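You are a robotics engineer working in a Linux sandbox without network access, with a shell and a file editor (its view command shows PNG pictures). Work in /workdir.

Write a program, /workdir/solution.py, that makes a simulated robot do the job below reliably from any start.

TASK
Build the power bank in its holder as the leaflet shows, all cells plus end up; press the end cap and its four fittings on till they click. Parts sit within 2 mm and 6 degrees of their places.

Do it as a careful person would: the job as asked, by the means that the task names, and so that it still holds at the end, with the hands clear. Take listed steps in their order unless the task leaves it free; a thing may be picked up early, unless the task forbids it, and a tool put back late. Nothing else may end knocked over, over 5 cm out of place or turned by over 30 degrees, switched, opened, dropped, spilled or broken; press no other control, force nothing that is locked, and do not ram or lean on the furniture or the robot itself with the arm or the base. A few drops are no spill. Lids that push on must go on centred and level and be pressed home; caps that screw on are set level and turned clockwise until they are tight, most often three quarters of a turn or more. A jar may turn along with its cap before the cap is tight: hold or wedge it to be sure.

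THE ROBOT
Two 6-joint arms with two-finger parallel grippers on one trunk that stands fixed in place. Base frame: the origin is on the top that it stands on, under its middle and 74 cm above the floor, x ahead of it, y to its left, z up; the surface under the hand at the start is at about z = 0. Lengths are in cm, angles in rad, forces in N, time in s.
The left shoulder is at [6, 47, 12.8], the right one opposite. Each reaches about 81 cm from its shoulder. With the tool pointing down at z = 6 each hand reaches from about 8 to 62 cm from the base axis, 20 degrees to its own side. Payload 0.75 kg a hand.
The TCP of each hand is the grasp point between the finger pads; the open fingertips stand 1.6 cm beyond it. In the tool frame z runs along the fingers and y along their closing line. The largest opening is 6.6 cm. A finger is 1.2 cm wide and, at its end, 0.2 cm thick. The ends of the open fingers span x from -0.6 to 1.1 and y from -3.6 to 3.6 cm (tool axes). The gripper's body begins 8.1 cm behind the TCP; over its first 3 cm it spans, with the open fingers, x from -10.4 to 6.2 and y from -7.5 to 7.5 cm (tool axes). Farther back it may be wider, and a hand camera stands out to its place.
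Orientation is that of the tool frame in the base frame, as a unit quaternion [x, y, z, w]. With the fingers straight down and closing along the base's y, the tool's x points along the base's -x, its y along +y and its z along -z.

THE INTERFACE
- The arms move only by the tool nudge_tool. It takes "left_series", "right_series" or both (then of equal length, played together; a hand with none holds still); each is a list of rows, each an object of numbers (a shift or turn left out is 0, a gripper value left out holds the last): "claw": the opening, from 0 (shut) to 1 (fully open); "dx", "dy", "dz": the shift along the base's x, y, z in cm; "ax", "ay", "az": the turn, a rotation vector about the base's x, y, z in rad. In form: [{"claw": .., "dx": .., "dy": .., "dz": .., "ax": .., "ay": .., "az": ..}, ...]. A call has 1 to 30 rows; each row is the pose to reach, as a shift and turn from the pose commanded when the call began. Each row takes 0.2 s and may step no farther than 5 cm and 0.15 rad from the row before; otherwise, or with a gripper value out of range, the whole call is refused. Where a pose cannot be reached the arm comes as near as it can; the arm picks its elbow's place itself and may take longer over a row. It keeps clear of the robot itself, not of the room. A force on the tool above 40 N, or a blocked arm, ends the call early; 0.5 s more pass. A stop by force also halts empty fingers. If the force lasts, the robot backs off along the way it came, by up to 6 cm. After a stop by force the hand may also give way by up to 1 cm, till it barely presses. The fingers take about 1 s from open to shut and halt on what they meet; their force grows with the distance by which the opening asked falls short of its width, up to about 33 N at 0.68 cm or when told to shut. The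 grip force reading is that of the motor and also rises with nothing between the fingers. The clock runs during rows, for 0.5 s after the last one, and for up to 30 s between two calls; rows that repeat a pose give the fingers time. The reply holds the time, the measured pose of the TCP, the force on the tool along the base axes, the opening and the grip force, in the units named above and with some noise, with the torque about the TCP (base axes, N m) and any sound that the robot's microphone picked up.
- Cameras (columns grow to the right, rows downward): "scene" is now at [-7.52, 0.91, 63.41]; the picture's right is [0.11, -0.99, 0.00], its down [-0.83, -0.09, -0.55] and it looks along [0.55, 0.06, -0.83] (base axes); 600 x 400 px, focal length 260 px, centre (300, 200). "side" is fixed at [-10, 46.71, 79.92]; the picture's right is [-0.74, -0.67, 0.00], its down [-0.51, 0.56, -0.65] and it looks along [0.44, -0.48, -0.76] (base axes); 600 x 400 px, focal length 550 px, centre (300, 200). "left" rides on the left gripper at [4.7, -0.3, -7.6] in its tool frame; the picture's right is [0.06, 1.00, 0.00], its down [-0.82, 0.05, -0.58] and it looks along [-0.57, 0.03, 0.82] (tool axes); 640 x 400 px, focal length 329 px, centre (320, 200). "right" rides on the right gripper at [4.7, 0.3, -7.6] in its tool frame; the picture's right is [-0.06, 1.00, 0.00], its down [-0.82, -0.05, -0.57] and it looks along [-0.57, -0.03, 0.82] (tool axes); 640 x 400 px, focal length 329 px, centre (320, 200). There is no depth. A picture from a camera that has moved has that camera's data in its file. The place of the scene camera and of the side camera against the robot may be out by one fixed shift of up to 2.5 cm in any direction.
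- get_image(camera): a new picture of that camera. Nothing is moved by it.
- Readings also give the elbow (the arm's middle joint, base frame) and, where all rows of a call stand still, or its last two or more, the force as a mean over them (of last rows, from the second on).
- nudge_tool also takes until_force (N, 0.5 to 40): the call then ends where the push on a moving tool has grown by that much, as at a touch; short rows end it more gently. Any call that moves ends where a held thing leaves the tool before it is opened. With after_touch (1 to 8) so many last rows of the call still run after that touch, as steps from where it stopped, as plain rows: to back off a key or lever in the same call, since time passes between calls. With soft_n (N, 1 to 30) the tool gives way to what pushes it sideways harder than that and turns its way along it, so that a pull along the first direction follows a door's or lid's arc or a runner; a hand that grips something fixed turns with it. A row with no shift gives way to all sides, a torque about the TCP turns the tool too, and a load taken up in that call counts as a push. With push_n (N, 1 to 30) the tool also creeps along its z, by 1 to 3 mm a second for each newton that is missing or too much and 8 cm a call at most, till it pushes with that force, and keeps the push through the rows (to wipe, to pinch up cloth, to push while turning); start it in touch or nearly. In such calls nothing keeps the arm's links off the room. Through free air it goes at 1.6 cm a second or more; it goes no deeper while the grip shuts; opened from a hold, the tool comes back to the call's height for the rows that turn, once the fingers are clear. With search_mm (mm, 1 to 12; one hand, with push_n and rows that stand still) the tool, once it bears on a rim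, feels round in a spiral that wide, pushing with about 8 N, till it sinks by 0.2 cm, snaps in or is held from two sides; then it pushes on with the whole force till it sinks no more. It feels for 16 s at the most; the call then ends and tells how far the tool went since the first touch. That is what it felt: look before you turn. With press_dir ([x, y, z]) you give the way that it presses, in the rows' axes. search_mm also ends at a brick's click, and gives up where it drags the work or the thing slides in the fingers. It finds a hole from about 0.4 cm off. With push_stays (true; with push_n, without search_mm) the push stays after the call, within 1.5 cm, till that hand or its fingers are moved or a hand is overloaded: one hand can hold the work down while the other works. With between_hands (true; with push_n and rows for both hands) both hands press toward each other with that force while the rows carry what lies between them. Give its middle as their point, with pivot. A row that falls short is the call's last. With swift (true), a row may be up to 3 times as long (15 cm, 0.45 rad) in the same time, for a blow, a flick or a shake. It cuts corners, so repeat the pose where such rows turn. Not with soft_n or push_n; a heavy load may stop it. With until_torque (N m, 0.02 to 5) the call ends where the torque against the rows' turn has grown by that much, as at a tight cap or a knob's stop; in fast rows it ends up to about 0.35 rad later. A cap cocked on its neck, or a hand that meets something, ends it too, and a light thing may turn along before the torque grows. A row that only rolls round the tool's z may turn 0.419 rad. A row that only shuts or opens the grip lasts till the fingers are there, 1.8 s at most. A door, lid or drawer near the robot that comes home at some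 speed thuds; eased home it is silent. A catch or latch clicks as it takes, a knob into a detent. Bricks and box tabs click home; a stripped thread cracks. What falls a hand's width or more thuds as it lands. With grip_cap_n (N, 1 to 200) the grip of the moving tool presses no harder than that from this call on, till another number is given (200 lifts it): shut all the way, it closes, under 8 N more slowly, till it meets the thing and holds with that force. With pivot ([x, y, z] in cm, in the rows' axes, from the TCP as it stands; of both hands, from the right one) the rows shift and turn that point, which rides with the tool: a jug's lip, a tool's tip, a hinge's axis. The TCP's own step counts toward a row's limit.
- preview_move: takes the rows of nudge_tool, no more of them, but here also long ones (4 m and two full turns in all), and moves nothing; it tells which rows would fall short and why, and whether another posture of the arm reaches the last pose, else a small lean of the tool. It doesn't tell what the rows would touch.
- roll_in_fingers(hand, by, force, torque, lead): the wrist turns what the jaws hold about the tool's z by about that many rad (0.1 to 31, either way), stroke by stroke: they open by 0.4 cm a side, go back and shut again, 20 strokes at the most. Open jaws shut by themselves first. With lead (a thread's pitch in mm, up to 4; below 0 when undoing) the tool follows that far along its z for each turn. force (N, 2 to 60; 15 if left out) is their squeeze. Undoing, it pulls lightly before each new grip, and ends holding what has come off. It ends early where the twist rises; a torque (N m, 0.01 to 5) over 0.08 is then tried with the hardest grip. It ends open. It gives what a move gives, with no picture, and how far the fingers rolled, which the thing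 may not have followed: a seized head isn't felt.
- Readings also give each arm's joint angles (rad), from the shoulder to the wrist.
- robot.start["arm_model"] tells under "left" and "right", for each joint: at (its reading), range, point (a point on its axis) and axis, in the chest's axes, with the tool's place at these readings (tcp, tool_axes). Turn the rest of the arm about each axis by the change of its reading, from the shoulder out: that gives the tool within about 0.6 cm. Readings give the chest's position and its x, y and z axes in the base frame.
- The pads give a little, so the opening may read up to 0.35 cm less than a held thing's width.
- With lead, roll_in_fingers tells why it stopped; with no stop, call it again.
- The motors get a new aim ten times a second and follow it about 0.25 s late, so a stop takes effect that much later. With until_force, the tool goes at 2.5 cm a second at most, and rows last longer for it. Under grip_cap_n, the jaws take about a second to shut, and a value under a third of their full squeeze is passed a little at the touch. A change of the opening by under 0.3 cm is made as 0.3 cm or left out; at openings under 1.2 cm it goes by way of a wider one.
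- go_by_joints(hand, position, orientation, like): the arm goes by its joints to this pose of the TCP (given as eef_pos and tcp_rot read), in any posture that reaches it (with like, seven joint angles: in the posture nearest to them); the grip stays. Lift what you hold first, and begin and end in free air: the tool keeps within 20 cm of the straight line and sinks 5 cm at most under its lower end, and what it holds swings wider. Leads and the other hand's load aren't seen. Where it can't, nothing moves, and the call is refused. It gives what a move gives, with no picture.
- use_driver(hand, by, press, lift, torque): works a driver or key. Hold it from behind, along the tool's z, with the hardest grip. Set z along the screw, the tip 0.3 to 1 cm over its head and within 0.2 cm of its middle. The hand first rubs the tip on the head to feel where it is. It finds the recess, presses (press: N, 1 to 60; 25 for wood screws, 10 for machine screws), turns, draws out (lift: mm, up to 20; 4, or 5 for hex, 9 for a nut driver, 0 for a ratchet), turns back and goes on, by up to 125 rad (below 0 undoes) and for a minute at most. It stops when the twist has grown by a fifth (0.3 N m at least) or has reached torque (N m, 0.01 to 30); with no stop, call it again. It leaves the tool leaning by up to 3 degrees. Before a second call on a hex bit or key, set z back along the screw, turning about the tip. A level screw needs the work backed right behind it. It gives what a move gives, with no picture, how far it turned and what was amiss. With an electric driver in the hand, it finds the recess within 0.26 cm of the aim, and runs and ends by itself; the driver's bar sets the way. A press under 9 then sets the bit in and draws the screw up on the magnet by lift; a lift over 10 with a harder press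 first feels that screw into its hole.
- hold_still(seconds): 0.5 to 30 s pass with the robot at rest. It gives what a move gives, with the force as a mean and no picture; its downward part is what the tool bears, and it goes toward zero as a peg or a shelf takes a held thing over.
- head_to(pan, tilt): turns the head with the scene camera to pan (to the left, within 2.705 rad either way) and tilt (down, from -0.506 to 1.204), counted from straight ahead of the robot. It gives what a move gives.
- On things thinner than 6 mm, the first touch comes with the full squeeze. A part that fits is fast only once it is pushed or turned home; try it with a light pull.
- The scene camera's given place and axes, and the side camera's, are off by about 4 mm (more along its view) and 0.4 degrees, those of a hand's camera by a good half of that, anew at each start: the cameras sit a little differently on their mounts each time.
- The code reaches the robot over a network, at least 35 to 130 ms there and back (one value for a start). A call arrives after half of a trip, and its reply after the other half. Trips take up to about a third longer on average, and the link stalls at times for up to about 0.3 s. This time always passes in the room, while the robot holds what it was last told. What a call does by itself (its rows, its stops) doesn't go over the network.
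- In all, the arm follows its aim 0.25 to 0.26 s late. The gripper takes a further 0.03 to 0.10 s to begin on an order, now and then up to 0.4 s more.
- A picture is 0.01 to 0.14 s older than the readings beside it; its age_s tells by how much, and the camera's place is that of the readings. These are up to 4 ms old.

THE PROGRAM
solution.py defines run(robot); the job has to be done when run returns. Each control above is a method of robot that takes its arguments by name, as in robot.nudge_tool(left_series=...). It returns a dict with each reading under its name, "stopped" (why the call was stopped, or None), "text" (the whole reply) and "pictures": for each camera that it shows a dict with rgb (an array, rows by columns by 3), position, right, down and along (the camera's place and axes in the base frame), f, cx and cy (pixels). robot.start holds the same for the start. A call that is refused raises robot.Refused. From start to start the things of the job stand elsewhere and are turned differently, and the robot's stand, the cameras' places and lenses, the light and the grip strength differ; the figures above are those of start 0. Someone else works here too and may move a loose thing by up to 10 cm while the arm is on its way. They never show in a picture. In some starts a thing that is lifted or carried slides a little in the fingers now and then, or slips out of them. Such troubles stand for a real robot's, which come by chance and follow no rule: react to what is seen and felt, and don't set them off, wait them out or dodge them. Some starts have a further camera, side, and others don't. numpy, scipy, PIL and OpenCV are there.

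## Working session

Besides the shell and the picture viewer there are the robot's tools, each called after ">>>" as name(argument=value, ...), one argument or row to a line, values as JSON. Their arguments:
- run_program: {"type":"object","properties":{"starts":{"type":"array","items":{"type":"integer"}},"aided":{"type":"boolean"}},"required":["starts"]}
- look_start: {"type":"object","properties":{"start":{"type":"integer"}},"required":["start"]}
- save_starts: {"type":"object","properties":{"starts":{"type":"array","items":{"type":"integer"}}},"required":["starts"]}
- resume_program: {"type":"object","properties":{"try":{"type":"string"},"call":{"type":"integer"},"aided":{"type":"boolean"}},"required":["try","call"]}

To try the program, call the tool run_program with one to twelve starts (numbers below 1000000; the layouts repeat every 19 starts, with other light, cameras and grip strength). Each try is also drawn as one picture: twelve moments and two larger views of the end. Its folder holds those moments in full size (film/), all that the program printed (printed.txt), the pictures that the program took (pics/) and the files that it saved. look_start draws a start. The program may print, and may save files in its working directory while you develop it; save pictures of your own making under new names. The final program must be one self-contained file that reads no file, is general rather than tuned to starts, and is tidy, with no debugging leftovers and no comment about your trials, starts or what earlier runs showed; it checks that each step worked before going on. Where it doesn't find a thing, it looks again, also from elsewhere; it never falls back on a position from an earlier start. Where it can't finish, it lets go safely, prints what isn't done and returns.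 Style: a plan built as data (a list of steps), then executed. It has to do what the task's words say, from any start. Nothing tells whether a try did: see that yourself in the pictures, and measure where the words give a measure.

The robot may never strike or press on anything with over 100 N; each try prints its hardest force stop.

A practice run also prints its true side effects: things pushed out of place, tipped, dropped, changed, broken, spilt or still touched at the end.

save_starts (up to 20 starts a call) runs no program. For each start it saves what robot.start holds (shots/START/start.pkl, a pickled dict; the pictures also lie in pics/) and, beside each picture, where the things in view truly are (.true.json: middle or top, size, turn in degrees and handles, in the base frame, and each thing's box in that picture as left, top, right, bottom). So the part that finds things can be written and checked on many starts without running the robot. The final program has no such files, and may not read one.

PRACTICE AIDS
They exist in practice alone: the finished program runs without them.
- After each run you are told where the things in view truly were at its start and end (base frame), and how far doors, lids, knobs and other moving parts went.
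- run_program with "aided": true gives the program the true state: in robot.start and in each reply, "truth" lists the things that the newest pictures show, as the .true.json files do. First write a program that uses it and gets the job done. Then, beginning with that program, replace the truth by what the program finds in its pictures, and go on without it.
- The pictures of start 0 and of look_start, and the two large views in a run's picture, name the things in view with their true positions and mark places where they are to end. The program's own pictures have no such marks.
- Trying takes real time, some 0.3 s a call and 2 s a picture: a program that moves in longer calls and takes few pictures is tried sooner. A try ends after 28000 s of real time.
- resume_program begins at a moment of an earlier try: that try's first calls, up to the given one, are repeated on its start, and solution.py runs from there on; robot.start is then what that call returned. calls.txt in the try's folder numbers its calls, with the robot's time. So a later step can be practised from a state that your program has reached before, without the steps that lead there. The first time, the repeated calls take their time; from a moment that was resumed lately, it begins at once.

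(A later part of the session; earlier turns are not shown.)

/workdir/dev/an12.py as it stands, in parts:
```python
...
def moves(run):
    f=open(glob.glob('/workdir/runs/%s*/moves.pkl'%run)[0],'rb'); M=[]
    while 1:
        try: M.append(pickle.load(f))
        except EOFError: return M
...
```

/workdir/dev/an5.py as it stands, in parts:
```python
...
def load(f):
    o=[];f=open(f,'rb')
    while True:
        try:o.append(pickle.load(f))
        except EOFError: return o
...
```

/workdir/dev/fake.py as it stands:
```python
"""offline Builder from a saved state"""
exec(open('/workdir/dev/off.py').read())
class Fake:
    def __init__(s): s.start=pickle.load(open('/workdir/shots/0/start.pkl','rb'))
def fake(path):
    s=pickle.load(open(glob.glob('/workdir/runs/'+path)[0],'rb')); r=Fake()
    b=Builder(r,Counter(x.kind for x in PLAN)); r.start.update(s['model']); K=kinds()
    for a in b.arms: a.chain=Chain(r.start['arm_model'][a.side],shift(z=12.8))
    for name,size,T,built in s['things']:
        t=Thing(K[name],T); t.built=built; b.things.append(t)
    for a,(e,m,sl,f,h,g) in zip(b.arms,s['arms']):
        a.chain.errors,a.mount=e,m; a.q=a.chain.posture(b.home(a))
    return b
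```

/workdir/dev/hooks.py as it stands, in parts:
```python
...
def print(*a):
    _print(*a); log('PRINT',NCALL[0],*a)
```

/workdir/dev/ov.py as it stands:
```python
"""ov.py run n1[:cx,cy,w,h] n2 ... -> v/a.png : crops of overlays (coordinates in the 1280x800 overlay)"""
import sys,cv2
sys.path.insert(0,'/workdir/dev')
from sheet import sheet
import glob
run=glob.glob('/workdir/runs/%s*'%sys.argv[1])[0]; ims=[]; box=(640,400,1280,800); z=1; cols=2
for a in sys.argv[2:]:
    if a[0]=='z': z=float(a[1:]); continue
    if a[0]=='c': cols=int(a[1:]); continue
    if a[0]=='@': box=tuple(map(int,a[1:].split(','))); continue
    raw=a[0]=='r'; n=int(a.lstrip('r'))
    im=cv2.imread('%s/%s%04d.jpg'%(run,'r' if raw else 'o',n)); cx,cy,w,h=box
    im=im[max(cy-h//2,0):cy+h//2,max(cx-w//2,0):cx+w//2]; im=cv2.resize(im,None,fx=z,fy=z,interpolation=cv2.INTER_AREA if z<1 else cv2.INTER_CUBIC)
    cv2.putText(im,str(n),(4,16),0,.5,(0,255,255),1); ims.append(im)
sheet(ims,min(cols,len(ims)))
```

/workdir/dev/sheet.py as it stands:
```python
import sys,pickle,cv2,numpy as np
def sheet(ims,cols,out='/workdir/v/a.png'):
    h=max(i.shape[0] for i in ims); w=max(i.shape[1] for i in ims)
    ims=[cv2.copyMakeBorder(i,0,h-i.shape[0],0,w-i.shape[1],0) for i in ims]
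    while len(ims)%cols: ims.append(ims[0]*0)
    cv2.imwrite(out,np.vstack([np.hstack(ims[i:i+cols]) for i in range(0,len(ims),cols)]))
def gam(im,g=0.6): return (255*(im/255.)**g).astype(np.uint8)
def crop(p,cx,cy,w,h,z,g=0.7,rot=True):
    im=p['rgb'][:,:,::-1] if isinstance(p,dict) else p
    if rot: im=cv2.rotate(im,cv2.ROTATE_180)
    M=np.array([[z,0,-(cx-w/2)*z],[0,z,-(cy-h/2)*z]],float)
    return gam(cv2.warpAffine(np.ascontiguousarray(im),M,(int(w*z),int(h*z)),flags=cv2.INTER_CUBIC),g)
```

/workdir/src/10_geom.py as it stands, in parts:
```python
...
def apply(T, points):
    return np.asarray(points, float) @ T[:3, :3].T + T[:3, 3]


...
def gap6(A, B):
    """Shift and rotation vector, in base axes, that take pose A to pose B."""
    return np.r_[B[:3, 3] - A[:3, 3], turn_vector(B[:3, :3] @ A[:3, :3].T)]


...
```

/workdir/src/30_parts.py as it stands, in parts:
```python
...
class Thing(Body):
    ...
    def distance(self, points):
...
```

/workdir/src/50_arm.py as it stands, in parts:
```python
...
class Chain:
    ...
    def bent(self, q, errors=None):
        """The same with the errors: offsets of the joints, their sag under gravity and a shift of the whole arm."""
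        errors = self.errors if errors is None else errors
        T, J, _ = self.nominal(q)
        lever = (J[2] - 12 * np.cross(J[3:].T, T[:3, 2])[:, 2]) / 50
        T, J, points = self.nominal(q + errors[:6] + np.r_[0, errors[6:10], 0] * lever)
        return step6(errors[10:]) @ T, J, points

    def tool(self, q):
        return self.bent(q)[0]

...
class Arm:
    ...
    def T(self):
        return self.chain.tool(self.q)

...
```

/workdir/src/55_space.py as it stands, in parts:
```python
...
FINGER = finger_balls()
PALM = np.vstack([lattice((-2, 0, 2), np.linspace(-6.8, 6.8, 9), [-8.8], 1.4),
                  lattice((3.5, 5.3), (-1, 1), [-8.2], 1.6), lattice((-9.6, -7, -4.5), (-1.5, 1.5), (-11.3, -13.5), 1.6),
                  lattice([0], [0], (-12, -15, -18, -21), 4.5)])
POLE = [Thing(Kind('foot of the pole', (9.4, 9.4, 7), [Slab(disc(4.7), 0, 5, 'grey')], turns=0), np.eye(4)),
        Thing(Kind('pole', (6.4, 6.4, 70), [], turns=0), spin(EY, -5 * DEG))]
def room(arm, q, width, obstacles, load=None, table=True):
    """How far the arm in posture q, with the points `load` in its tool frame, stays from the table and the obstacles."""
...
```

View /workdir/v/a.png

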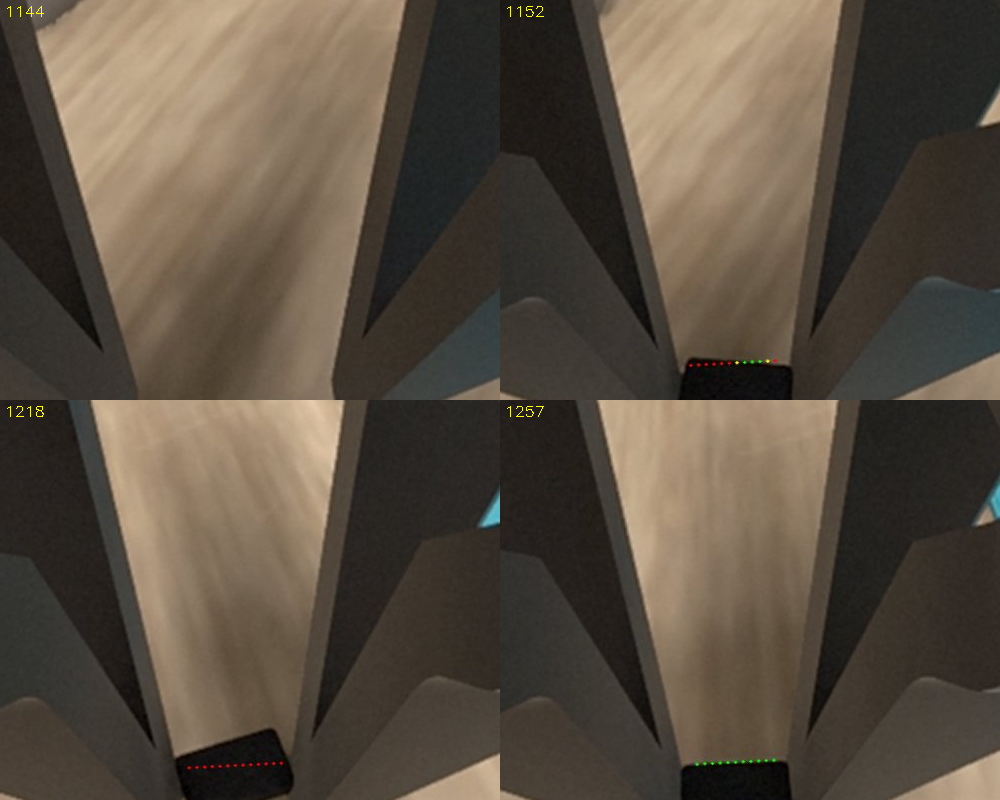

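```bash
cd /workdir && f() { grep -v creep runs/027_start$1/log.txt | grep -v locate | cut -c1-150; }; for s in 58 59 61 63 65 67; do echo "== $s"; f $s | awk '/^STEP/{if(n)printf "%s:%d ",k,n; k=substr($3,1,4); n=0} /SINK/{n++} END{printf "%s:%d\n",k,n}'; done; f 63 | awk '/STEP 14/,0' | grep -E "STEP|PICK|SINK|PRINT|RANGE|RESULT|PRESS|tips|FOUND|SETD" | head -70; f 65 | grep -B14 -A12 "met something"
```

```text
== 58
cell:1 cell:1 cell:1 cell:1 cell:2 cell:2 spac:1 cont:1 boar:1 gaug:1 slee:1 end:2 red:3 yell:1 port:1 port:7
== 59
cell:1 cell:1 cell:1 cell:1 cell:2 cell:2 spac:1 cont:1 boar:1 gaug:1 slee:1 end:1 red:1 yell:1 port:1 port:1
== 61
cell:1 cell:1 cell:1 cell:1 cell:1 cell:1 spac:1 cont:1 boar:1 gaug:1 slee:1 end:1 red:1 yell:4 port:1 port:1
== 63
cell:1 cell:1 cell:1 cell:1 cell:1 cell:1 spac:1 cont:1 boar:1 gaug:1 slee:2 end:1 red:1 yell:1 port:15 port:1
== 65
cell:2 cell:1 cell:1 cell:1 cell:2 cell:2 spac:1 cont:1 boar:1 gaug:1 slee:1 end:1 red:1 yell:1 port:1 port:1
== 67
cell:1 cell:1 cell:1 cell:2 cell:2 cell:2 spac:1 cont:1 boar:1 gaug:1 slee:1 end:1 red:1 yell:1 port:1 port:1
STEP 14 port cover 923 time 1162 cpu 100
 PICK 923 port cover right [ 24.14 -24.08   0.81] tilt 0 gap 1.4 tool z [ 0.21  0.02 -0.98]
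  tips in part [0.22 0.44]
  SINK 962 from [-0.5 -0.1  7.5] mm [-0.2 -0.2  0.3] deg rests 0.34 owed 0.41 now [ 0.2 -0.   3.4] mm [ 0.4 -0.6  0.2] deg
  RANGE -0.13
  SINK 986 from [-0.1 -0.3  9.1] mm [0.3 0.1 0.1] deg rests 0.45 owed 0.35 now [ 0.2 -0.2  4.5] mm [ 0.3  0.1 -0. ] deg
  RANGE -0.05
  SINK 1003 from [ 0.1 -0.5  7. ] mm [-0.1  0.2  0.3] deg rests 0.51 owed 0.41 now [0.1 0.  5.1] mm [ 0.4 -0.2  0.4] deg
  RANGE -0.01
  SINK 1027 from [-0.5  0.3  7.5] mm [-0.  -0.3 -0.2] deg rests 0.49 owed 0.38 now [0.2 0.5 4.9] mm [ 0.3 -0.5 -0.1] deg
  RANGE -0.02
  SINK 1044 from [0.4 0.1 7.3] mm [0.7 0.  0.3] deg rests 0.59 owed 0.45 now [0.4 0.1 5.9] mm [ 1.1 -0.3  0.2] deg
  RANGE 0.05
  SINK 1090 from [0.1 0.3 9. ] mm [ 0.  -0.1  0.1] deg rests 0.43 owed 0.33 now [-0.1 -0.   4.3] mm [ 0.5 -0.4  0.3] deg
  RANGE -0.06
  SINK 1114 from [0.4 0.2 7.7] mm [ 0.4  0.2 -0.2] deg rests 0.51 owed 0.36 now [ 0.4 -0.4  5.1] mm [ 0.8 -0.1 -0.2] deg
  RANGE -0.01
  SINK 1133 from [ 0.2 -0.4  7.3] mm [-0.4 -0.5  0.2] deg rests 0.50 owed 0.53 now [-0.1  0.2  5. ] mm [ 0.8 -1.1  0.5] deg
  RANGE -0.01
  SINK 1149 from [ 0.2 -0.3  6.7] mm [-0.2 -0.   0.3] deg rests 0.62 owed 0.35 now [ 0.  -0.2  6.2] mm [ 0.3 -0.1  0.3] deg
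  RANGE 0.07
  SINK 1167 from [ 0.6 -0.1  7. ] mm [ 0.   0.2 -0.1] deg rests 0.40 owed 0.43 now [0.2 1.4 4. ] mm [0.5 0.  0.2] deg
  RANGE -0.09
  SINK 1192 from [0.  0.  7.4] mm [ 0.1 -0.2 -0. ] deg rests 0.60 owed 0.47 now [0.3 0.6 6. ] mm [ 0.7 -0.6 -0.1] deg
  RANGE 0.05
  SINK 1209 from [ 0.  -0.6  6.4] mm [-0.4  0.2  0. ] deg rests 0.48 owed 0.43 now [0.6 0.1 4.8] mm [ 0.1 -0.  -0.1] deg
  RANGE -0.03
  SINK 1233 from [0.2 0.4 8.6] mm [ 0.2 -0.4  0.1] deg rests 0.57 owed 0.35 now [-0.1 -0.   5.7] mm [ 0.6 -0.5 -0. ] deg
  RANGE 0.04
PRINT 1235 the port cover does not go in; trying again
 SETDOWN 1236 port cover [  8. -12.   0.]
  SINK 1246 from [-0.2  1.8  7. ] mm [ 0.7  0.  -0.2] deg rests 0.02 owed 0.30 now [-0.3  0.9  0.2] mm [ 1.1 -0.1  0.3] deg
 PICK 1250 port cover left [  7.97 -11.87   0.53] tilt 0 gap 1.4 tool z [-0.01 -0.1  -0.99]
PRINT 1259 the port cover is not where it was; trying again
  FOUND port cover [  8.62 -19.57   0.51] z -0.02 tilt 0 yaw -96 ['0.67', '1.00']
 PICK 1272 port cover right [  8.62 -19.57   0.51] tilt 0 gap 1.4 tool z [ 0.02  0.21 -0.98]
  tips in part [0.7  0.92]
  SINK 1312 from [-0.2 -0.3  6.9] mm [ 0.1 -0.  -0.2] deg rests 0.07 owed 0.42 now [0.2 0.9 0.7] mm [ 0.8 -0.3  0.2] deg
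  PRESS 3 steps, clicked True [-1.3 -1.1 -1.1] mm [ 0.2  0.  -0.2] deg
RESULT port cover True [-0.4 -0.2 -0.5] mm [-0.6 -2.2  0.2] deg
STEP 15 port cover 1323 time 1675 cpu 115
 PICK 1323 port cover right [ 15.42 -13.67   0.53] tilt 0 gap 1.4 tool z [-0.08  0.06 -0.99]
  tips in part [0.56 0.68]
  SINK 1377 from [0.3 0.2 8.9] mm [0.3 0.2 0.1] deg rests 0.03 owed 0.48 now [0.1 0.7 0.3] mm [ 0.9 -0.1  0.4] deg
  PRESS 4 steps, clicked True [-0.6 -0.5 -0.5] mm [-0.1  0.1  0. ] deg
RESULT port cover True [-0.7  0.  -1.1] mm [-0.4 -2.   0.4] deg
PRINT 1389 The power bank is built.
  grip 311 True agree 0.96 moved [0. 0. 0.] mm [-0.2 -0.1  0.1] deg w 1.7
  tips in part [4.7  4.88]
  grip 313 True agree 0.93 moved [ 0. -0. -0.] mm [ 0.1  0.  -0. ] deg w 1.7
  grip 315 True agree 0.97 moved [0. 0. 0.] mm [-0.2  0.3  0. ] deg w 1.7
  grip 318 True agree 0.81 moved [ 0.2 -0.   0. ] mm [ 0.1 -1.  -0. ] deg w 1.7
  SINK 348 from [-0.3 -0.1 22.1] mm [-0.1  0.1  0.4] deg rests -0.11 owed 0.35 now [ 0.8 -1.7 -1.1] mm [-0.8 -0.3  0.6] deg
  jaws [-0.2 -0.1  0.3] mm [0.  0.  0.2] deg w 2.59
RESULT cell True [ 0.5 -0.5  0.5] mm [-0.3 -0.2 -0.1] deg
SAVED s3.pkl call 355
STEP 4 cell 355 time 506 cpu 61
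  POLES [357] tilt 90 [[None], [1.01]]
 PICK 357 cell left [17.32  6.11  1.  ] tilt 90 gap 1.4 tool z [ 0.7  -0.07 -0.71]
  POLES [359, 361, 364] tilt 91 [[None, None, None], [None, None, None]]
   call 377 {} {'stopped': 'stopped in row 2 (left hand): the force on the tool passed its limit at 40 N (the readings are from after the stop); the c
PRINT 377 the hand met something; trying again
  POLES [381] tilt 91 [[None], [1.06]]
 PICK 381 cell left [17.05  6.12  0.79] tilt 91 gap 1.4 tool z [ 0.7  -0.07 -0.71]
  POLES [384, 386, 389] tilt 90 [[4.63, 11.38, 15.17], [None, None, None]]
  jaws [0.9 0.6 1.3] mm [-0.1 -0.2  0.6] deg w 1.7
  grip 403 True agree 0.81 moved [-0.1  0.1 -0. ] mm [0.3 0.1 0.3] deg w 1.7
  tips in part [5.07 4.33]
 SETDOWN 403 cell [11. 12.  0.]
  grip 406 True agree 1.00 moved [-0.  -0.1 -0.1] mm [ 0.1 -0.1  0.1] deg w 1.7
  SINK 414 from [-0.3 -0.1  6.9] mm [ 0.1 -0.4 -0.2] deg rests -0.07 owed 0.19 now [ 0.1  0.4 -0.7] mm [ 0.3 -0.5  0.2] deg
  jaws [-0.3 -0.2  0. ] mm [ 0. -0. -0.] deg w 3.41
 PICK 417 cell left [10.97 12.04  3.25] tilt 0 gap 1.4 tool z [ 0.01 -0.17 -0.98]
  POLES [419, 421, 424] tilt 0 [[6.97, 8.78, 13.62], [None, None, None]]
```

```bash
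cd /workdir && awk '/ PICK 923/,/SINK 962/' runs/027_start63/log.txt | cut -c1-165; echo; awk '/ PICK 357/,/PRINT 377/' runs/027_start65/log.txt | cut -c1-165
```

```text
 PICK 923 port cover right [ 24.14 -24.08   0.81] tilt 0 gap 1.4 tool z [ 0.21  0.02 -0.98]
  locate 925 port cover agree 1.00 moved [-0.1  0.3  0. ] mm [ 0.1 -0.  -1.8] deg at [ 24.13 -24.06   0.29] tilt 0.1
  locate 927 port cover agree 0.92 moved [-0.1 -0.2  0. ] mm [ 0.   0.  -0.1] deg at [ 24.12 -24.07   0.29] tilt 0.1
  locate 927 port cover agree 0.92 moved [-0.1  0.   0.1] mm [ 0.2  0.4 -0.1] deg at [ 24.1  -24.07   0.3 ] tilt 0.5
  locate 927 port cover agree 0.92 moved [ 0. -0. -0.] mm [-0.  0. -0.] deg at [ 24.11 -24.07   0.3 ] tilt 0.0
  locate 930 port cover agree 0.93 moved [0.  0.1 0. ] mm [-0.   0.  -0.1] deg at [ 24.11 -24.07   0.3 ] tilt 0.0
   creep 931 T z 4.27 err [ 0.7  0.4 -0.8] mm [0.3 0.2 0. ] deg F [-1.6, 0.9, 5.7]
   creep 932   z 3.57 err [-0.1  1.5  0.1] mm [0.4 0.3 0.1] deg F [1.8, 0.0, 7.2]
   creep 933   z 3.02 err [-1.9 -0.2  0.4] mm [0.4 0.4 0.4] deg F [0.5, 2.5, 6.5]
   creep 934   z 2.57 err [ 0.5 -0.5 -0.8] mm [0.4 0.4 0.3] deg F [-0.5, 1.6, 6.2]
  jaws [-0.3  0.2  0.1] mm [-0.1  0.1  0.5] deg w 0.83
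  grip 938 True agree 1.00 moved [-0.4  0.  -2.5] mm [ 0.   0.3 -0. ] deg w 0.83
  tips in part [0.22 0.44]
  grip 940 True agree 0.98 moved [ 0. -0.  0.] mm [0.  0.3 0. ] deg w 0.83
  locate 940 end cap agree 0.97 moved [-0.4 -0.2 -0.4] mm [ 0.  -0.  -0.1] deg at [30.96 -1.67  9.48] tilt 0.1
  grip 942 True agree 1.00 moved [-0.  0. -0.] mm [ 0.   0.1 -0. ] deg w 0.83
  locate 942 end cap agree 0.98 moved [ 0.1 -0.1 -0.3] mm [ 0.  -0.   0.1] deg at [30.97 -1.68  9.45] tilt 0.1
  grip 945 True agree 1.00 moved [ 0. -0.  0.] mm [ 0.   0.1 -0. ] deg w 0.83
  locate 945 end cap agree 0.98 moved [0.  0.2 0. ] mm [ 0. -0.  0.] deg at [30.98 -1.66  9.45] tilt 0.1
   creep 946 T z 13.71 err [1.4 1.  5.3] mm [ 0.7 -0.6  0. ] deg F [-3.4, -6.3, 0.1]
   creep 947 T z 13.31 err [0.9 0.5 3.3] mm [ 0.4 -0.1 -0.1] deg F [-2.3, -3.2, 2.9]
   creep 948   z 13.01 err [ 0.6 -0.2  0.5] mm [ 0.2  0.1 -0.1] deg F [3.8, 5.2, 5.9]
   creep 949   z 12.76 err [-1.1  0.4 -1.9] mm [ 0.2  0.1 -0. ] deg F [3.7, 5.3, 5.5]
   creep 950   z 12.51 err [-0.9  0.4  0.1] mm [0.2 0.1 0.1] deg F [-0.1, -0.3, 3.9]
   creep 953 T z 13.71 err [ 1.   1.3 -1.2] mm [ 0.2 -0.2 -0. ] deg F [9.6, 19.5, 3.9]
   creep 954   z 13.31 err [ 0.7  0.4 -1.4] mm [-0.  -0.2  0. ] deg F [11.6, 19.8, 4.3]
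   creep 955   z 13.01 err [-0.3  0.3 -1.2] mm [-0.1 -0.1  0.1] deg F [12.9, 20.4, 4.2]
   creep 956   z 12.76 err [-0.8 -0.7 -2.2] mm [-0.3 -0.   0.3] deg F [11.9, 22.0, 3.7]
   creep 957   z 12.51 err [-0.5 -0.1  0. ] mm [-0.2 -0.2  0.3] deg F [10.6, 19.5, 2.9]
   creep 958   z 12.32 err [0.  0.3 1.3] mm [ 0.1 -0.3  0.3] deg F [10.5, 18.2, 3.4]
   creep 959   z 12.25 err [0.3 0.4 0.4] mm [ 0.2 -0.3  0.3] deg F [10.5, 18.2, 3.7]
   creep 960   z 12.09 err [ 0.  -0.1  0.3] mm [ 0.2 -0.3  0.3] deg F [11.5, 20.8, 5.5]
   creep 961   z 11.92 err [ 0.1 -0.1  1.9] mm [ 0.3 -0.5  0.3] deg F [11.6, 20.4, 6.0]
   creep 962   z 11.91 err [ 0.2 -0.   1.9] mm [ 0.4 -0.6  0.2] deg F [10.8, 18.2, 7.4]
  SINK 962 from [-0.5 -0.1  7.5] mm [-0.2 -0.2  0.3] deg rests 0.34 owed 0.41 now [ 0.2 -0.   3.4] mm [ 0.4 -0.6  0.2] deg

 PICK 357 cell left [17.32  6.11  1.  ] tilt 90 gap 1.4 tool z [ 0.7  -0.07 -0.71]
  locate 359 cell agree 0.65 moved [-1.5 -0.8 -0.9] mm [-0.1 -0.3 -0.2] deg at [20.41  5.72  0.94] tilt 90.7
  locate 361 cell agree 0.67 moved [-0.   0.2 -0.5] mm [ 0.2 -0.1 -0.1] deg at [20.41  5.74  0.89] tilt 90.7
  locate 361 cell agree 0.96 moved [ 0.  -0.1  0.4] mm [-5.6  0.3 -0.1] deg at [20.42  5.74  0.93] tilt 91.0
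  locate 361 cell agree 0.67 moved [0.5 0.2 0.1] mm [-0.   0.1  0. ] deg at [20.47  5.75  0.92] tilt 89.9
  locate 364 cell agree 0.84 moved [-0.3 -0.5 -1. ] mm [-0.   0.1  0. ] deg at [20.39  5.68  0.84] tilt 90.9
  POLES [359, 361, 364] tilt 91 [[None, None, None], [None, None, None]]
   creep 365 T z 2.93 err [0.8 1.7 2.4] mm [ 0.3 -0.1 -0. ] deg F [0.0, -2.3, 5.5]
   creep 366   z 2.23 err [0.7 1.9 9.1] mm [ 0.3 -0.1 -0. ] deg F [0.4, -2.0, 4.3]
   creep 367   z 1.68 err [ 0.8  3.2 -2. ] mm [ 0.1 -0.1  0. ] deg F [-0.8, -3.6, 5.4]
   creep 368   z 1.23 err [0.9 3.4 1.1] mm [ 0.4 -0.1 -0.1] deg F [1.5, 10.2, 5.4]
   creep 371 T z 2.93 err [  0.5   2.2 -16. ] mm [ 0.8 -0.6 -0.8] deg F [-2.7, 19.8, 20.6]
   creep 372 T z 2.23 err [ 0.5  2.1 -9. ] mm [ 0.8 -0.6 -0.8] deg F [-2.1, 22.9, 20.0]
   creep 373 T z 1.68 err [ 0.4  2.  -3.8] mm [ 1.6 -0.5 -1.2] deg F [-5.1, 22.4, 20.8]
   creep 374   z 1.23 err [0.4 1.9 0.7] mm [ 1.6 -0.5 -1.2] deg F [-4.9, 21.0, 21.2]
   call 377 {} {'stopped': 'stopped in row 2 (left hand): the force on the tool passed its limit at 40 N (the readings are from after the stop); the commanded pose i
PRINT 377 the hand met something; trying again
```

```bash
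cd /workdir && cat > dev/an30.py <<'E'
import pickle,numpy as np,sys
np.set_printoptions(precision=3,suppress=True,linewidth=200)
f=open('runs/%s/moves.pkl'%sys.argv[1],'rb'); a,b=int(sys.argv[2]),int(sys.argv[3])
while True:
    try: m=pickle.load(f)
    except EOFError: break
    if a<=m[0]<=b: print(m[0],m[1],len(m[2]),m[2][-1],'q',m[4],'dq',m[4]-m[3],m[8])
E
python3 dev/an30.py 027_start65 362 379; python3 - <<'E'
import pickle
s=pickle.load(open('/workdir/shots/0/start.pkl','rb')); print(s['arm_model']['left']['range'])
E
python3 dev/ov.py 027_start58 @640,480,500,400 z1 c2 922 930 892 910 && echo done
```

```text
362 left 15 [-2.584  2.775 -3.342 -0.139 -0.681  0.018] q [ 1.716  0.355  1.949 -1.012  1.044 -0.878] dq [ 0.35   0.01   0.335 -0.888 -0.075  0.945] False
363 left 5 [-0.654  0.325 -1.792  0.006  0.037  0.013] q [ 1.717  0.362  1.951 -1.013  1.042 -0.877] dq [ 0.001  0.007  0.002 -0.001 -0.002  0.001] False
365 left 6 [-0.613  0.076 -2.084 -0.002  0.035  0.01 ] q [ 1.72   0.393  1.961 -0.996  1.008 -0.845] dq [ 0.003  0.03   0.01   0.017 -0.034  0.032] False
366 left 2 [-0.122 -0.62  -0.639  0.     0.     0.   ] q [ 1.72   0.393  1.962 -0.997  1.008 -0.844] dq [ 0.     0.     0.001 -0.    -0.     0.001] False
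367 left 3 [ 0.224  0.275 -1.683  0.     0.     0.   ] q [ 1.721  0.429  1.976 -1.024  0.979 -0.791] dq [ 0.     0.036  0.014 -0.027 -0.028  0.053] False
368 left 1 [-0.252 -0.497  0.01   0.     0.     0.   ] q [ 1.72   0.433  1.975 -1.024  0.979 -0.794] dq [-0.     0.004 -0.001  0.    -0.001 -0.003] False
369 left 5 [-0.071 -0.522  3.632 -0.031  0.003  0.005] q [ 1.72   0.432  1.976 -1.024  0.978 -0.795] dq [-0.    -0.     0.001 -0.001 -0.001 -0.001] False
370 left 4 [-0.09  -0.303  1.998 -0.007  0.003  0.003] q [ 1.72   0.433  1.973 -1.021  0.98  -0.797] dq [-0.     0.001 -0.003  0.004  0.002 -0.002] False
371 left 2 [-0.152 -0.288 -1.196  0.008  0.004 -0.008] q [ 1.723  0.436  1.973 -1.031  0.981 -0.801] dq [ 0.003  0.003 -0.    -0.01   0.001 -0.004] False
372 left 2 [ 0.082 -0.112 -0.108 -0.013  0.014  0.023] q [ 1.723  0.437  1.973 -1.03   0.981 -0.801] dq [-0.  0. -0.  0.  0. -0.] False
373 left 2 [-0.035 -0.157 -0.042 -0.013  0.01   0.013] q [ 1.722  0.438  1.969 -1.023  0.983 -0.823] dq [-0.001  0.001 -0.004  0.008  0.002 -0.022] False
374 left 1 [-0.021 -0.136 -0.069  0.     0.     0.   ] q [ 1.722  0.438  1.968 -1.023  0.983 -0.823] dq [-0.  0. -0.  0.  0. -0.] False
375 left 5 [ 0.071 -0.274  3.742 -0.045  0.003  0.024] q [ 1.721  0.437  1.968 -1.02   0.981 -0.826] dq [-0.001 -0.001 -0.     0.002 -0.002 -0.003] False
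376 left 4 [-0.045 -0.155  2.037 -0.028  0.006  0.021] q [ 1.721  0.437  1.969 -1.022  0.979 -0.824] dq [ 0.    -0.001  0.001 -0.002 -0.001  0.002] False
377 left 2 [-0.294 -0.172 -1.199 -0.01   0.008  0.009] q [ 1.723  0.44   1.963 -1.024  0.978 -0.832] dq [ 0.002  0.003 -0.006 -0.002 -0.001 -0.008] True
378 left 7 [-0.004 -0.038 10.385 -0.013  0.002  0.004] q [ 1.722  0.44   1.963 -1.015  0.985 -0.839] dq [-0.    -0.     0.     0.009  0.007 -0.007] False
379 left 28 [10.094  4.622 17.305 -0.082  0.7   -0.118] q [ 1.723  0.439  1.961 -1.017  0.987 -0.845] dq [ 0.001 -0.001 -0.002 -0.002  0.002 -0.006] False
[[-3.05433, 3.05433], [-1.81514, 1.22173], [0.0, 0.0], [0.03491, 3.10669], [-3.05433, 3.05433], [-1.8326, 2.19911], [-3.05433, 3.05433]]
done
```

View /workdir/v/a.png

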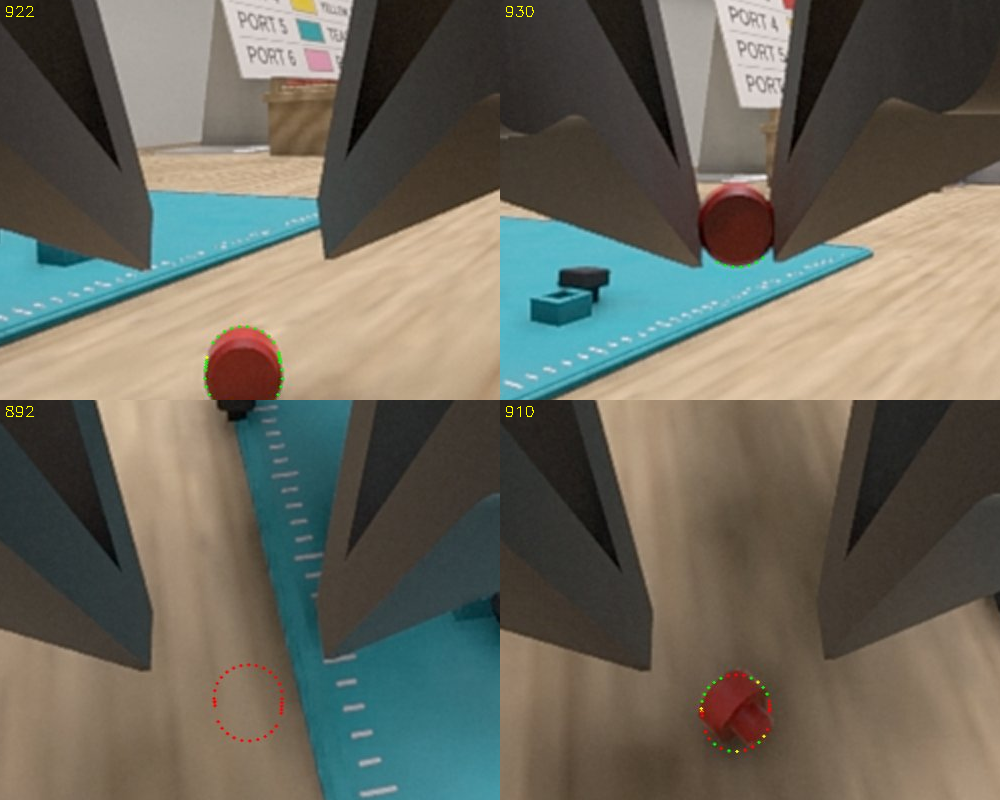

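```bash
cd /workdir && sed -n '366,384p' runs/027_start65/calls.txt | cut -c1-260; grep -A3 "call 377" runs/027_start65/log.txt | cut -c1-600; python3 dev/an30.py 027_start65 379 404; cat > dev/an31.py <<'E'
exec(open('/workdir/dev/fake.py').read())
b=fake('027_start65/s3.pkl'); a=b.arms[0]
for q in ([1.716,0.355,1.949,-1.012,1.044,-0.878],[1.72,0.433,1.975,-1.024,0.979,-0.794],[1.722,0.44,1.963,-1.015,0.985,-0.839]):
    q=np.array(q); T,_,j=a.chain.bent(q); print(T[:3,3],j[2:],'pole',[room(a,q,3.2,[p],table=False) for p in POLE],'table',room(a,q,3.2,[]))
    finger = FINGER + (0, 1.6, 0, 0)
    balls = np.vstack([finger, finger * (1, -1, 1, 1), PALM]); pts=apply(T,balls[:,:3]); 
    for p in POLE:
        d=p.distance(pts)-balls[:,3]; print('  ',balls[d.argmin()],d.min(), pts[d.argmin()])
E
python3 dev/an31.py
```

```text
366 512.2 s nudge_tool
367 513.4 s nudge_tool
368 514.3 s nudge_tool
369 515.1 s nudge_tool
370 516.0 s nudge_tool
371 517.0 s nudge_tool
372 518.0 s nudge_tool
373 519.1 s nudge_tool
374 519.9 s nudge_tool
375 520.8 s nudge_tool
376 521.6 s nudge_tool
377 522.8 s nudge_tool
378 523.6 s nudge_tool
379 525.2 s nudge_tool
380 527.4 s nudge_tool
381 527.5 s get_image
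382 534.2 s nudge_tool
383 538.4 s nudge_tool
384 538.5 s get_image
   call 377 {} {'stopped': 'stopped in row 2 (left hand): the force on the tool passed its limit at 40 N (the readings are from after the stop); the commanded pose is now the measured one', 'stopped in row 2 (left hand)': 'the force on the tool passed its limit at 40 N (the readings are from after the stop); the commanded pose is now the measured one'} F [0.0, -3.8, -0.6]
PRINT 377 the hand met something; trying again
  locate 381 cell agree 0.64 moved [-1.1  1.1 -0.1] mm [ 0.1  0.3 -0.1] deg at [20.28  5.79  0.82] tilt 90.6
  POLES [381] tilt 91 [[None], [1.06]]
379 left 28 [10.094  4.622 17.305 -0.082  0.7   -0.118] q [ 1.723  0.439  1.961 -1.017  0.987 -0.845] dq [ 0.001 -0.001 -0.002 -0.002  0.002 -0.006] False
380 left 8 [12.618 -0.156  5.021 -0.115  0.695 -0.074] q [ 1.072  0.269  1.785  0.109  0.803 -2.204] dq [-0.652 -0.169 -0.176  1.126 -0.183 -1.358] False
382 left 28 [-16.567   4.271   6.752  -0.446   0.228   2.066] q [ 1.693  0.076  1.881 -0.487  1.202  0.823] dq [ 0.621 -0.193  0.097 -0.596  0.399  3.027] False
383 left 18 [-9.546 -0.929 -3.699 -0.831  0.124  0.809] q [ 2.076  0.113  2.054 -0.893  1.072  2.572] dq [ 0.383  0.037  0.173 -0.405 -0.13   1.749] False
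385 left 16 [ 9.774 -1.17  -4.922  0.422  0.169 -0.017] q [ 1.672  0.247  1.915 -0.509  1.026  1.845] dq [-0.403  0.134 -0.139  0.384 -0.046 -0.727] False
387 left 5 [ 4.403 -2.201 -0.068 -0.063 -0.359 -0.004] q [ 1.703  0.37   1.905 -0.931  1.081  2.141] dq [ 0.031  0.123 -0.01  -0.422  0.056  0.296] False
388 left 3 [-0.123  0.158 -1.357 -0.003  0.027  0.004] q [ 1.703  0.385  1.908 -0.928  1.048  2.162] dq [-0.     0.015  0.003  0.003 -0.033  0.022] False
390 left 3 [ 0.154  0.268 -0.488  0.013 -0.022  0.008] q [ 1.703  0.401  1.915 -0.943  1.055  2.185] dq [-0.     0.016  0.007 -0.015  0.007  0.023] False
391 left 2 [-0.206 -0.597 -0.503  0.     0.     0.   ] q [ 1.703  0.427  1.903 -0.941  1.058  2.185] dq [ 0.     0.026 -0.012  0.002  0.003 -0.   ] False
392 left 3 [ 0.021  0.176 -0.921 -0.015  0.017 -0.009] q [ 1.703  0.433  1.908 -0.953  1.025  2.212] dq [ 0.001  0.006  0.004 -0.012 -0.033  0.026] False
393 left 2 [ 0.07   0.243 -0.541  0.     0.     0.   ] q [ 1.703  0.442  1.921 -0.966  1.01   2.233] dq [-0.     0.009  0.013 -0.013 -0.015  0.021] False
394 left 5 [ 0.034 -0.223  4.089 -0.018 -0.001  0.015] q [ 1.702  0.387  1.913 -0.923  1.064  2.164] dq [-0.001 -0.055 -0.008  0.043  0.054 -0.068] False
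395 left 1 [-0.248 -0.455 -1.243  0.006 -0.002 -0.019] q [ 1.702  0.388  1.906 -0.933  1.053  2.168] dq [-0.     0.    -0.006 -0.01  -0.011  0.003] False
396 left 3 [ 0.055  0.544 -0.938  0.018 -0.004  0.004] q [ 1.705  0.404  1.904 -0.938  1.05   2.179] dq [ 0.003  0.016 -0.002 -0.005 -0.002  0.011] False
397 left 2 [ 0.28   0.245 -0.82   0.     0.     0.   ] q [ 1.702  0.415  1.923 -0.951  1.03   2.204] dq [-0.003  0.011  0.018 -0.013 -0.021  0.025] False
398 left 2 [-0.25  -0.423 -0.244  0.     0.     0.   ] q [ 1.702  0.428  1.921 -0.952  1.027  2.204] dq [-0.     0.014 -0.001 -0.001 -0.002 -0.   ] False
399 left 1 [-0.051 -0.206 -0.435  0.     0.     0.   ] q [ 1.702  0.442  1.914 -0.955  1.028  2.211] dq [ 0.001  0.014 -0.007 -0.003  0.     0.007] False
400 left 1 [ 0.142  0.223  0.448 -0.002 -0.001  0.006] q [ 1.702  0.443  1.913 -0.954  1.032  2.208] dq [ 0.     0.001 -0.001  0.001  0.005 -0.002] False
401 left 2 [0. 0. 0. 0. 0. 0.] q [ 1.702  0.442  1.91  -0.952  1.041  2.213] dq [-0.001 -0.001 -0.002  0.002  0.008  0.005] False
402 left 7 [-0.01  -0.126  4.698 -0.013  0.001  0.004] q [ 1.703  0.369  1.882 -0.901  1.111  2.112] dq [ 0.001 -0.073 -0.028  0.052  0.07  -0.101] False
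404 left 28 [-2.761  5.358  3.997  0.598  1.477 -0.47 ] q [1.193 0.511 1.444 0.426 1.882 0.54 ] dq [-0.51   0.142 -0.438  1.327  0.771 -1.571] False
[14.89  6.19  5.37] [[ 3.65 31.21 38.9 ]
 [ 1.46 16.47 25.57]
 [ 0.36  9.09 18.91]
 [ 7.98  7.57 11.88]] pole [np.float64(0.08760325643693223), np.float64(1.6101745652306652)] table 4.046066678898594
   [ -9.6   1.5 -11.3   1.6] 0.08760325643693223 [0.01 6.39 6.08]
   [ -9.6   1.5 -11.3   1.6] 1.6101745652306652 [0.01 6.39 6.08]
[14.35  6.68  1.35] [[ 3.29 29.26 37.57]
 [ 1.26 15.97 22.77]
 [ 0.25  9.32 15.37]
 [ 7.65  7.94  8.09]] pole [np.float64(0.06976642905754327), np.float64(1.8263443207467587)] table 0.01335246951592467
   [-2.   6.8 -8.8  1.4] 0.06976642905754327 [6.07 1.13 6.66]
   [  0.    0.  -18.    4.5] 1.8263443207467587 [ 1.67  9.08 13.9 ]
[14.22  6.5   1.29] [[ 3.23 29.09 37.45]
 [ 1.16 15.74 22.71]
 [ 0.13  9.06 15.34]
 [ 7.52  7.72  8.05]] pole [np.float64(-0.22996805728399972), np.float64(1.5417361693502167)] table 0.009632996344435762
   [-2.   6.8 -8.8  1.4] -0.22996805728399972 [5.79 0.99 6.41]
   [  0.    0.  -18.    4.5] 1.5417361693502167 [ 1.55  8.82 13.87]
```

```bash
cd /workdir && cat > dev/an32.py <<'E'
exec(open('/workdir/dev/fake.py').read())
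import os
for run in sorted(glob.glob('/workdir/runs/02[5-7]*')):
    if not os.path.exists(run+'/cal.pkl'): continue
    b=fake(os.path.basename(run)+'/cal.pkl'); f=open(run+'/moves.pkl','rb'); out=[]
    while True:
        try: m=pickle.load(f)
        except EOFError: break
        a=b.arms[m[1]=='right']; T=a.chain.tool(m[4])
        if np.hypot(*T[:2,3])>28: continue
        r=[room(a,m[4],3,[p],table=False) for p in POLE]
        if min(r)<1.6:
            want=m[2][-1]; got=gap6(a.chain.tool(m[3]),T)
            out.append('%d(%.1f %.1f miss %.1f)'%(m[0],*r,np.linalg.norm(want[:3]-got[:3])))
    print(run[-12:],' '.join(out[:26]))
E
python3 dev/an32.py
```

```text
Traceback (most recent call last):
  File "/workdir/dev/an32.py", line 5, in <module>
    b=fake(os.path.basename(run)+'/cal.pkl'); f=open(run+'/moves.pkl','rb'); out=[]
  File "<string>", line 10, in fake
KeyError: 'unknown'
```

```bash
cd /workdir && sed -i "s/^    for name,size,T,built in s\['things'\]:/    for name,size,T,built in [x for x in s['things'] if x[0] in K]:/" dev/fake.py && python3 dev/an32.py
```

```text
/025_start20 
/025_start24 
/025_start25 
/025_start29 
/025_start31 
/025_start33 
/026_start26 182(5.0 1.0 miss 0.2)
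/026_start37 125(5.0 1.0 miss 0.7) 1026(2.5 1.4 miss 1.0) 1027(1.9 1.2 miss 0.6) 1029(1.6 1.1 miss 0.2) 1030(1.2 1.0 miss 0.1) 1031(0.9 1.0 miss 0.2) 1032(0.8 0.9 miss 0.1) 1033(0.8 0.9 miss 0.9) 1034(0.8 0.9 miss 0.0) 1035(2.4 1.2 miss 1.4)
/026_start38 
/026_start39 
/026_start48 449(5.0 1.4 miss 0.3) 450(5.0 1.1 miss 0.7) 452(5.0 1.1 miss 0.1) 453(5.0 1.1 miss 0.1) 454(5.0 1.2 miss 0.1) 455(5.0 1.1 miss 0.2) 456(5.0 1.1 miss 0.7) 457(5.0 1.1 miss 0.0) 458(5.0 1.2 miss 0.7) 1733(2.3 1.2 miss 0.4) 1734(1.8 1.0 miss 0.7) 1736(1.2 0.9 miss 0.1) 1737(1.3 1.0 miss 0.2) 1738(1.0 1.1 miss 0.1) 1739(0.8 1.0 miss 0.3) 1740(1.7 1.1 miss 1.9) 1741(1.5 0.8 miss 1.8) 1742(1.6 1.2 miss 0.2) 1743(1.3 1.0 miss 0.6) 1744(1.0 1.0 miss 0.7) 1745(0.7 1.0 miss 0.0) 1746(0.8 1.0 miss 0.8) 1747(0.7 1.0 miss 0.0) 1748(0.8 1.0 miss 0.0) 1749(1.9 1.1 miss 1.2) 1750(4.9 1.2 miss 0.4)
/027_start57 113(5.0 1.5 miss 0.5) 134(5.0 1.3 miss 0.3) 135(5.0 1.3 miss 0.7) 137(5.0 1.4 miss 0.2) 138(5.0 1.3 miss 0.3) 139(5.0 1.2 miss 0.1) 140(5.0 1.2 miss 0.0) 141(5.0 1.2 miss 0.7) 142(5.0 1.2 miss 0.0) 143(5.0 1.3 miss 1.1)
/027_start58 920(3.1 0.5 miss 0.2) 921(2.1 0.4 miss 0.2) 923(2.0 0.7 miss 0.4) 924(1.3 0.7 miss 0.5) 925(1.0 0.6 miss 0.4) 926(0.7 0.6 miss 0.1) 927(0.7 0.5 miss 0.7) 928(0.7 0.5 miss 0.0) 929(3.0 0.7 miss 1.2)
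/027_start59 
/027_start61 101(5.0 1.4 miss 0.3) 128(4.4 1.1 miss 1.7) 135(3.5 1.5 miss 0.3) 136(3.2 1.5 miss 0.1) 137(3.1 1.4 miss 1.0) 138(3.1 1.4 miss 0.0) 186(5.0 1.2 miss 0.7) 188(5.0 1.4 miss 0.2) 189(5.0 1.4 miss 0.2) 190(5.0 1.3 miss 0.1) 191(5.0 1.4 miss 0.2) 192(5.0 1.4 miss 0.7) 193(5.0 1.4 miss 0.0) 330(3.4 1.3 miss 1.3) 331(2.6 1.0 miss 0.4) 333(2.3 1.2 miss 0.3) 334(2.1 1.0 miss 0.3) 335(1.7 0.9 miss 0.1) 336(1.5 0.9 miss 0.1) 337(1.4 0.9 miss 0.9) 338(1.4 1.0 miss 0.0) 339(3.3 1.2 miss 1.5) 788(3.4 1.2 miss 0.9)
/027_start62 
/027_start63 1253(4.0 1.5 miss 0.1)
/027_start65 362(0.1 1.6 miss 1.2) 363(0.2 1.7 miss 1.6) 365(0.3 1.7 miss 0.3) 366(0.3 1.7 miss 0.9) 367(0.1 1.9 miss 0.3) 368(0.1 1.8 miss 0.6) 369(0.0 1.8 miss 3.7) 370(0.1 1.8 miss 2.0) 371(-0.1 1.8 miss 1.2) 372(-0.1 1.7 miss 0.2) 373(-0.1 1.7 miss 0.2) 374(-0.1 1.7 miss 0.1) 375(-0.1 1.7 miss 3.8) 376(-0.1 1.7 miss 2.0) 377(-0.3 1.5 miss 1.2) 378(-0.3 1.5 miss 10.4) 379(-0.3 1.5 miss 20.5) 385(2.9 1.3 miss 0.5) 387(2.0 0.7 miss 0.3) 388(1.5 0.6 miss 0.7) 390(1.1 0.7 miss 0.2) 391(0.6 0.3 miss 0.6) 392(0.4 0.4 miss 0.8) 393(0.3 0.6 miss 0.1) 394(1.4 0.7 miss 1.9) 395(1.6 0.6 miss 1.4)
/027_start67 518(5.0 1.2 miss 0.6) 520(5.0 1.5 miss 0.2) 521(5.0 1.6 miss 0.1) 522(5.0 1.4 miss 0.0) 523(5.0 1.5 miss 0.1) 524(5.0 1.5 miss 0.7) 525(5.0 1.5 miss 0.0) 935(3.4 1.3 miss 0.1) 936(2.9 0.9 miss 0.2) 938(2.7 1.0 miss 0.3) 939(2.5 1.1 miss 0.0) 940(2.3 1.0 miss 0.2) 941(2.2 1.0 miss 0.1) 942(2.3 0.9 miss 0.9) 943(2.4 0.9 miss 0.1) 944(3.5 1.2 miss 1.2)
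```

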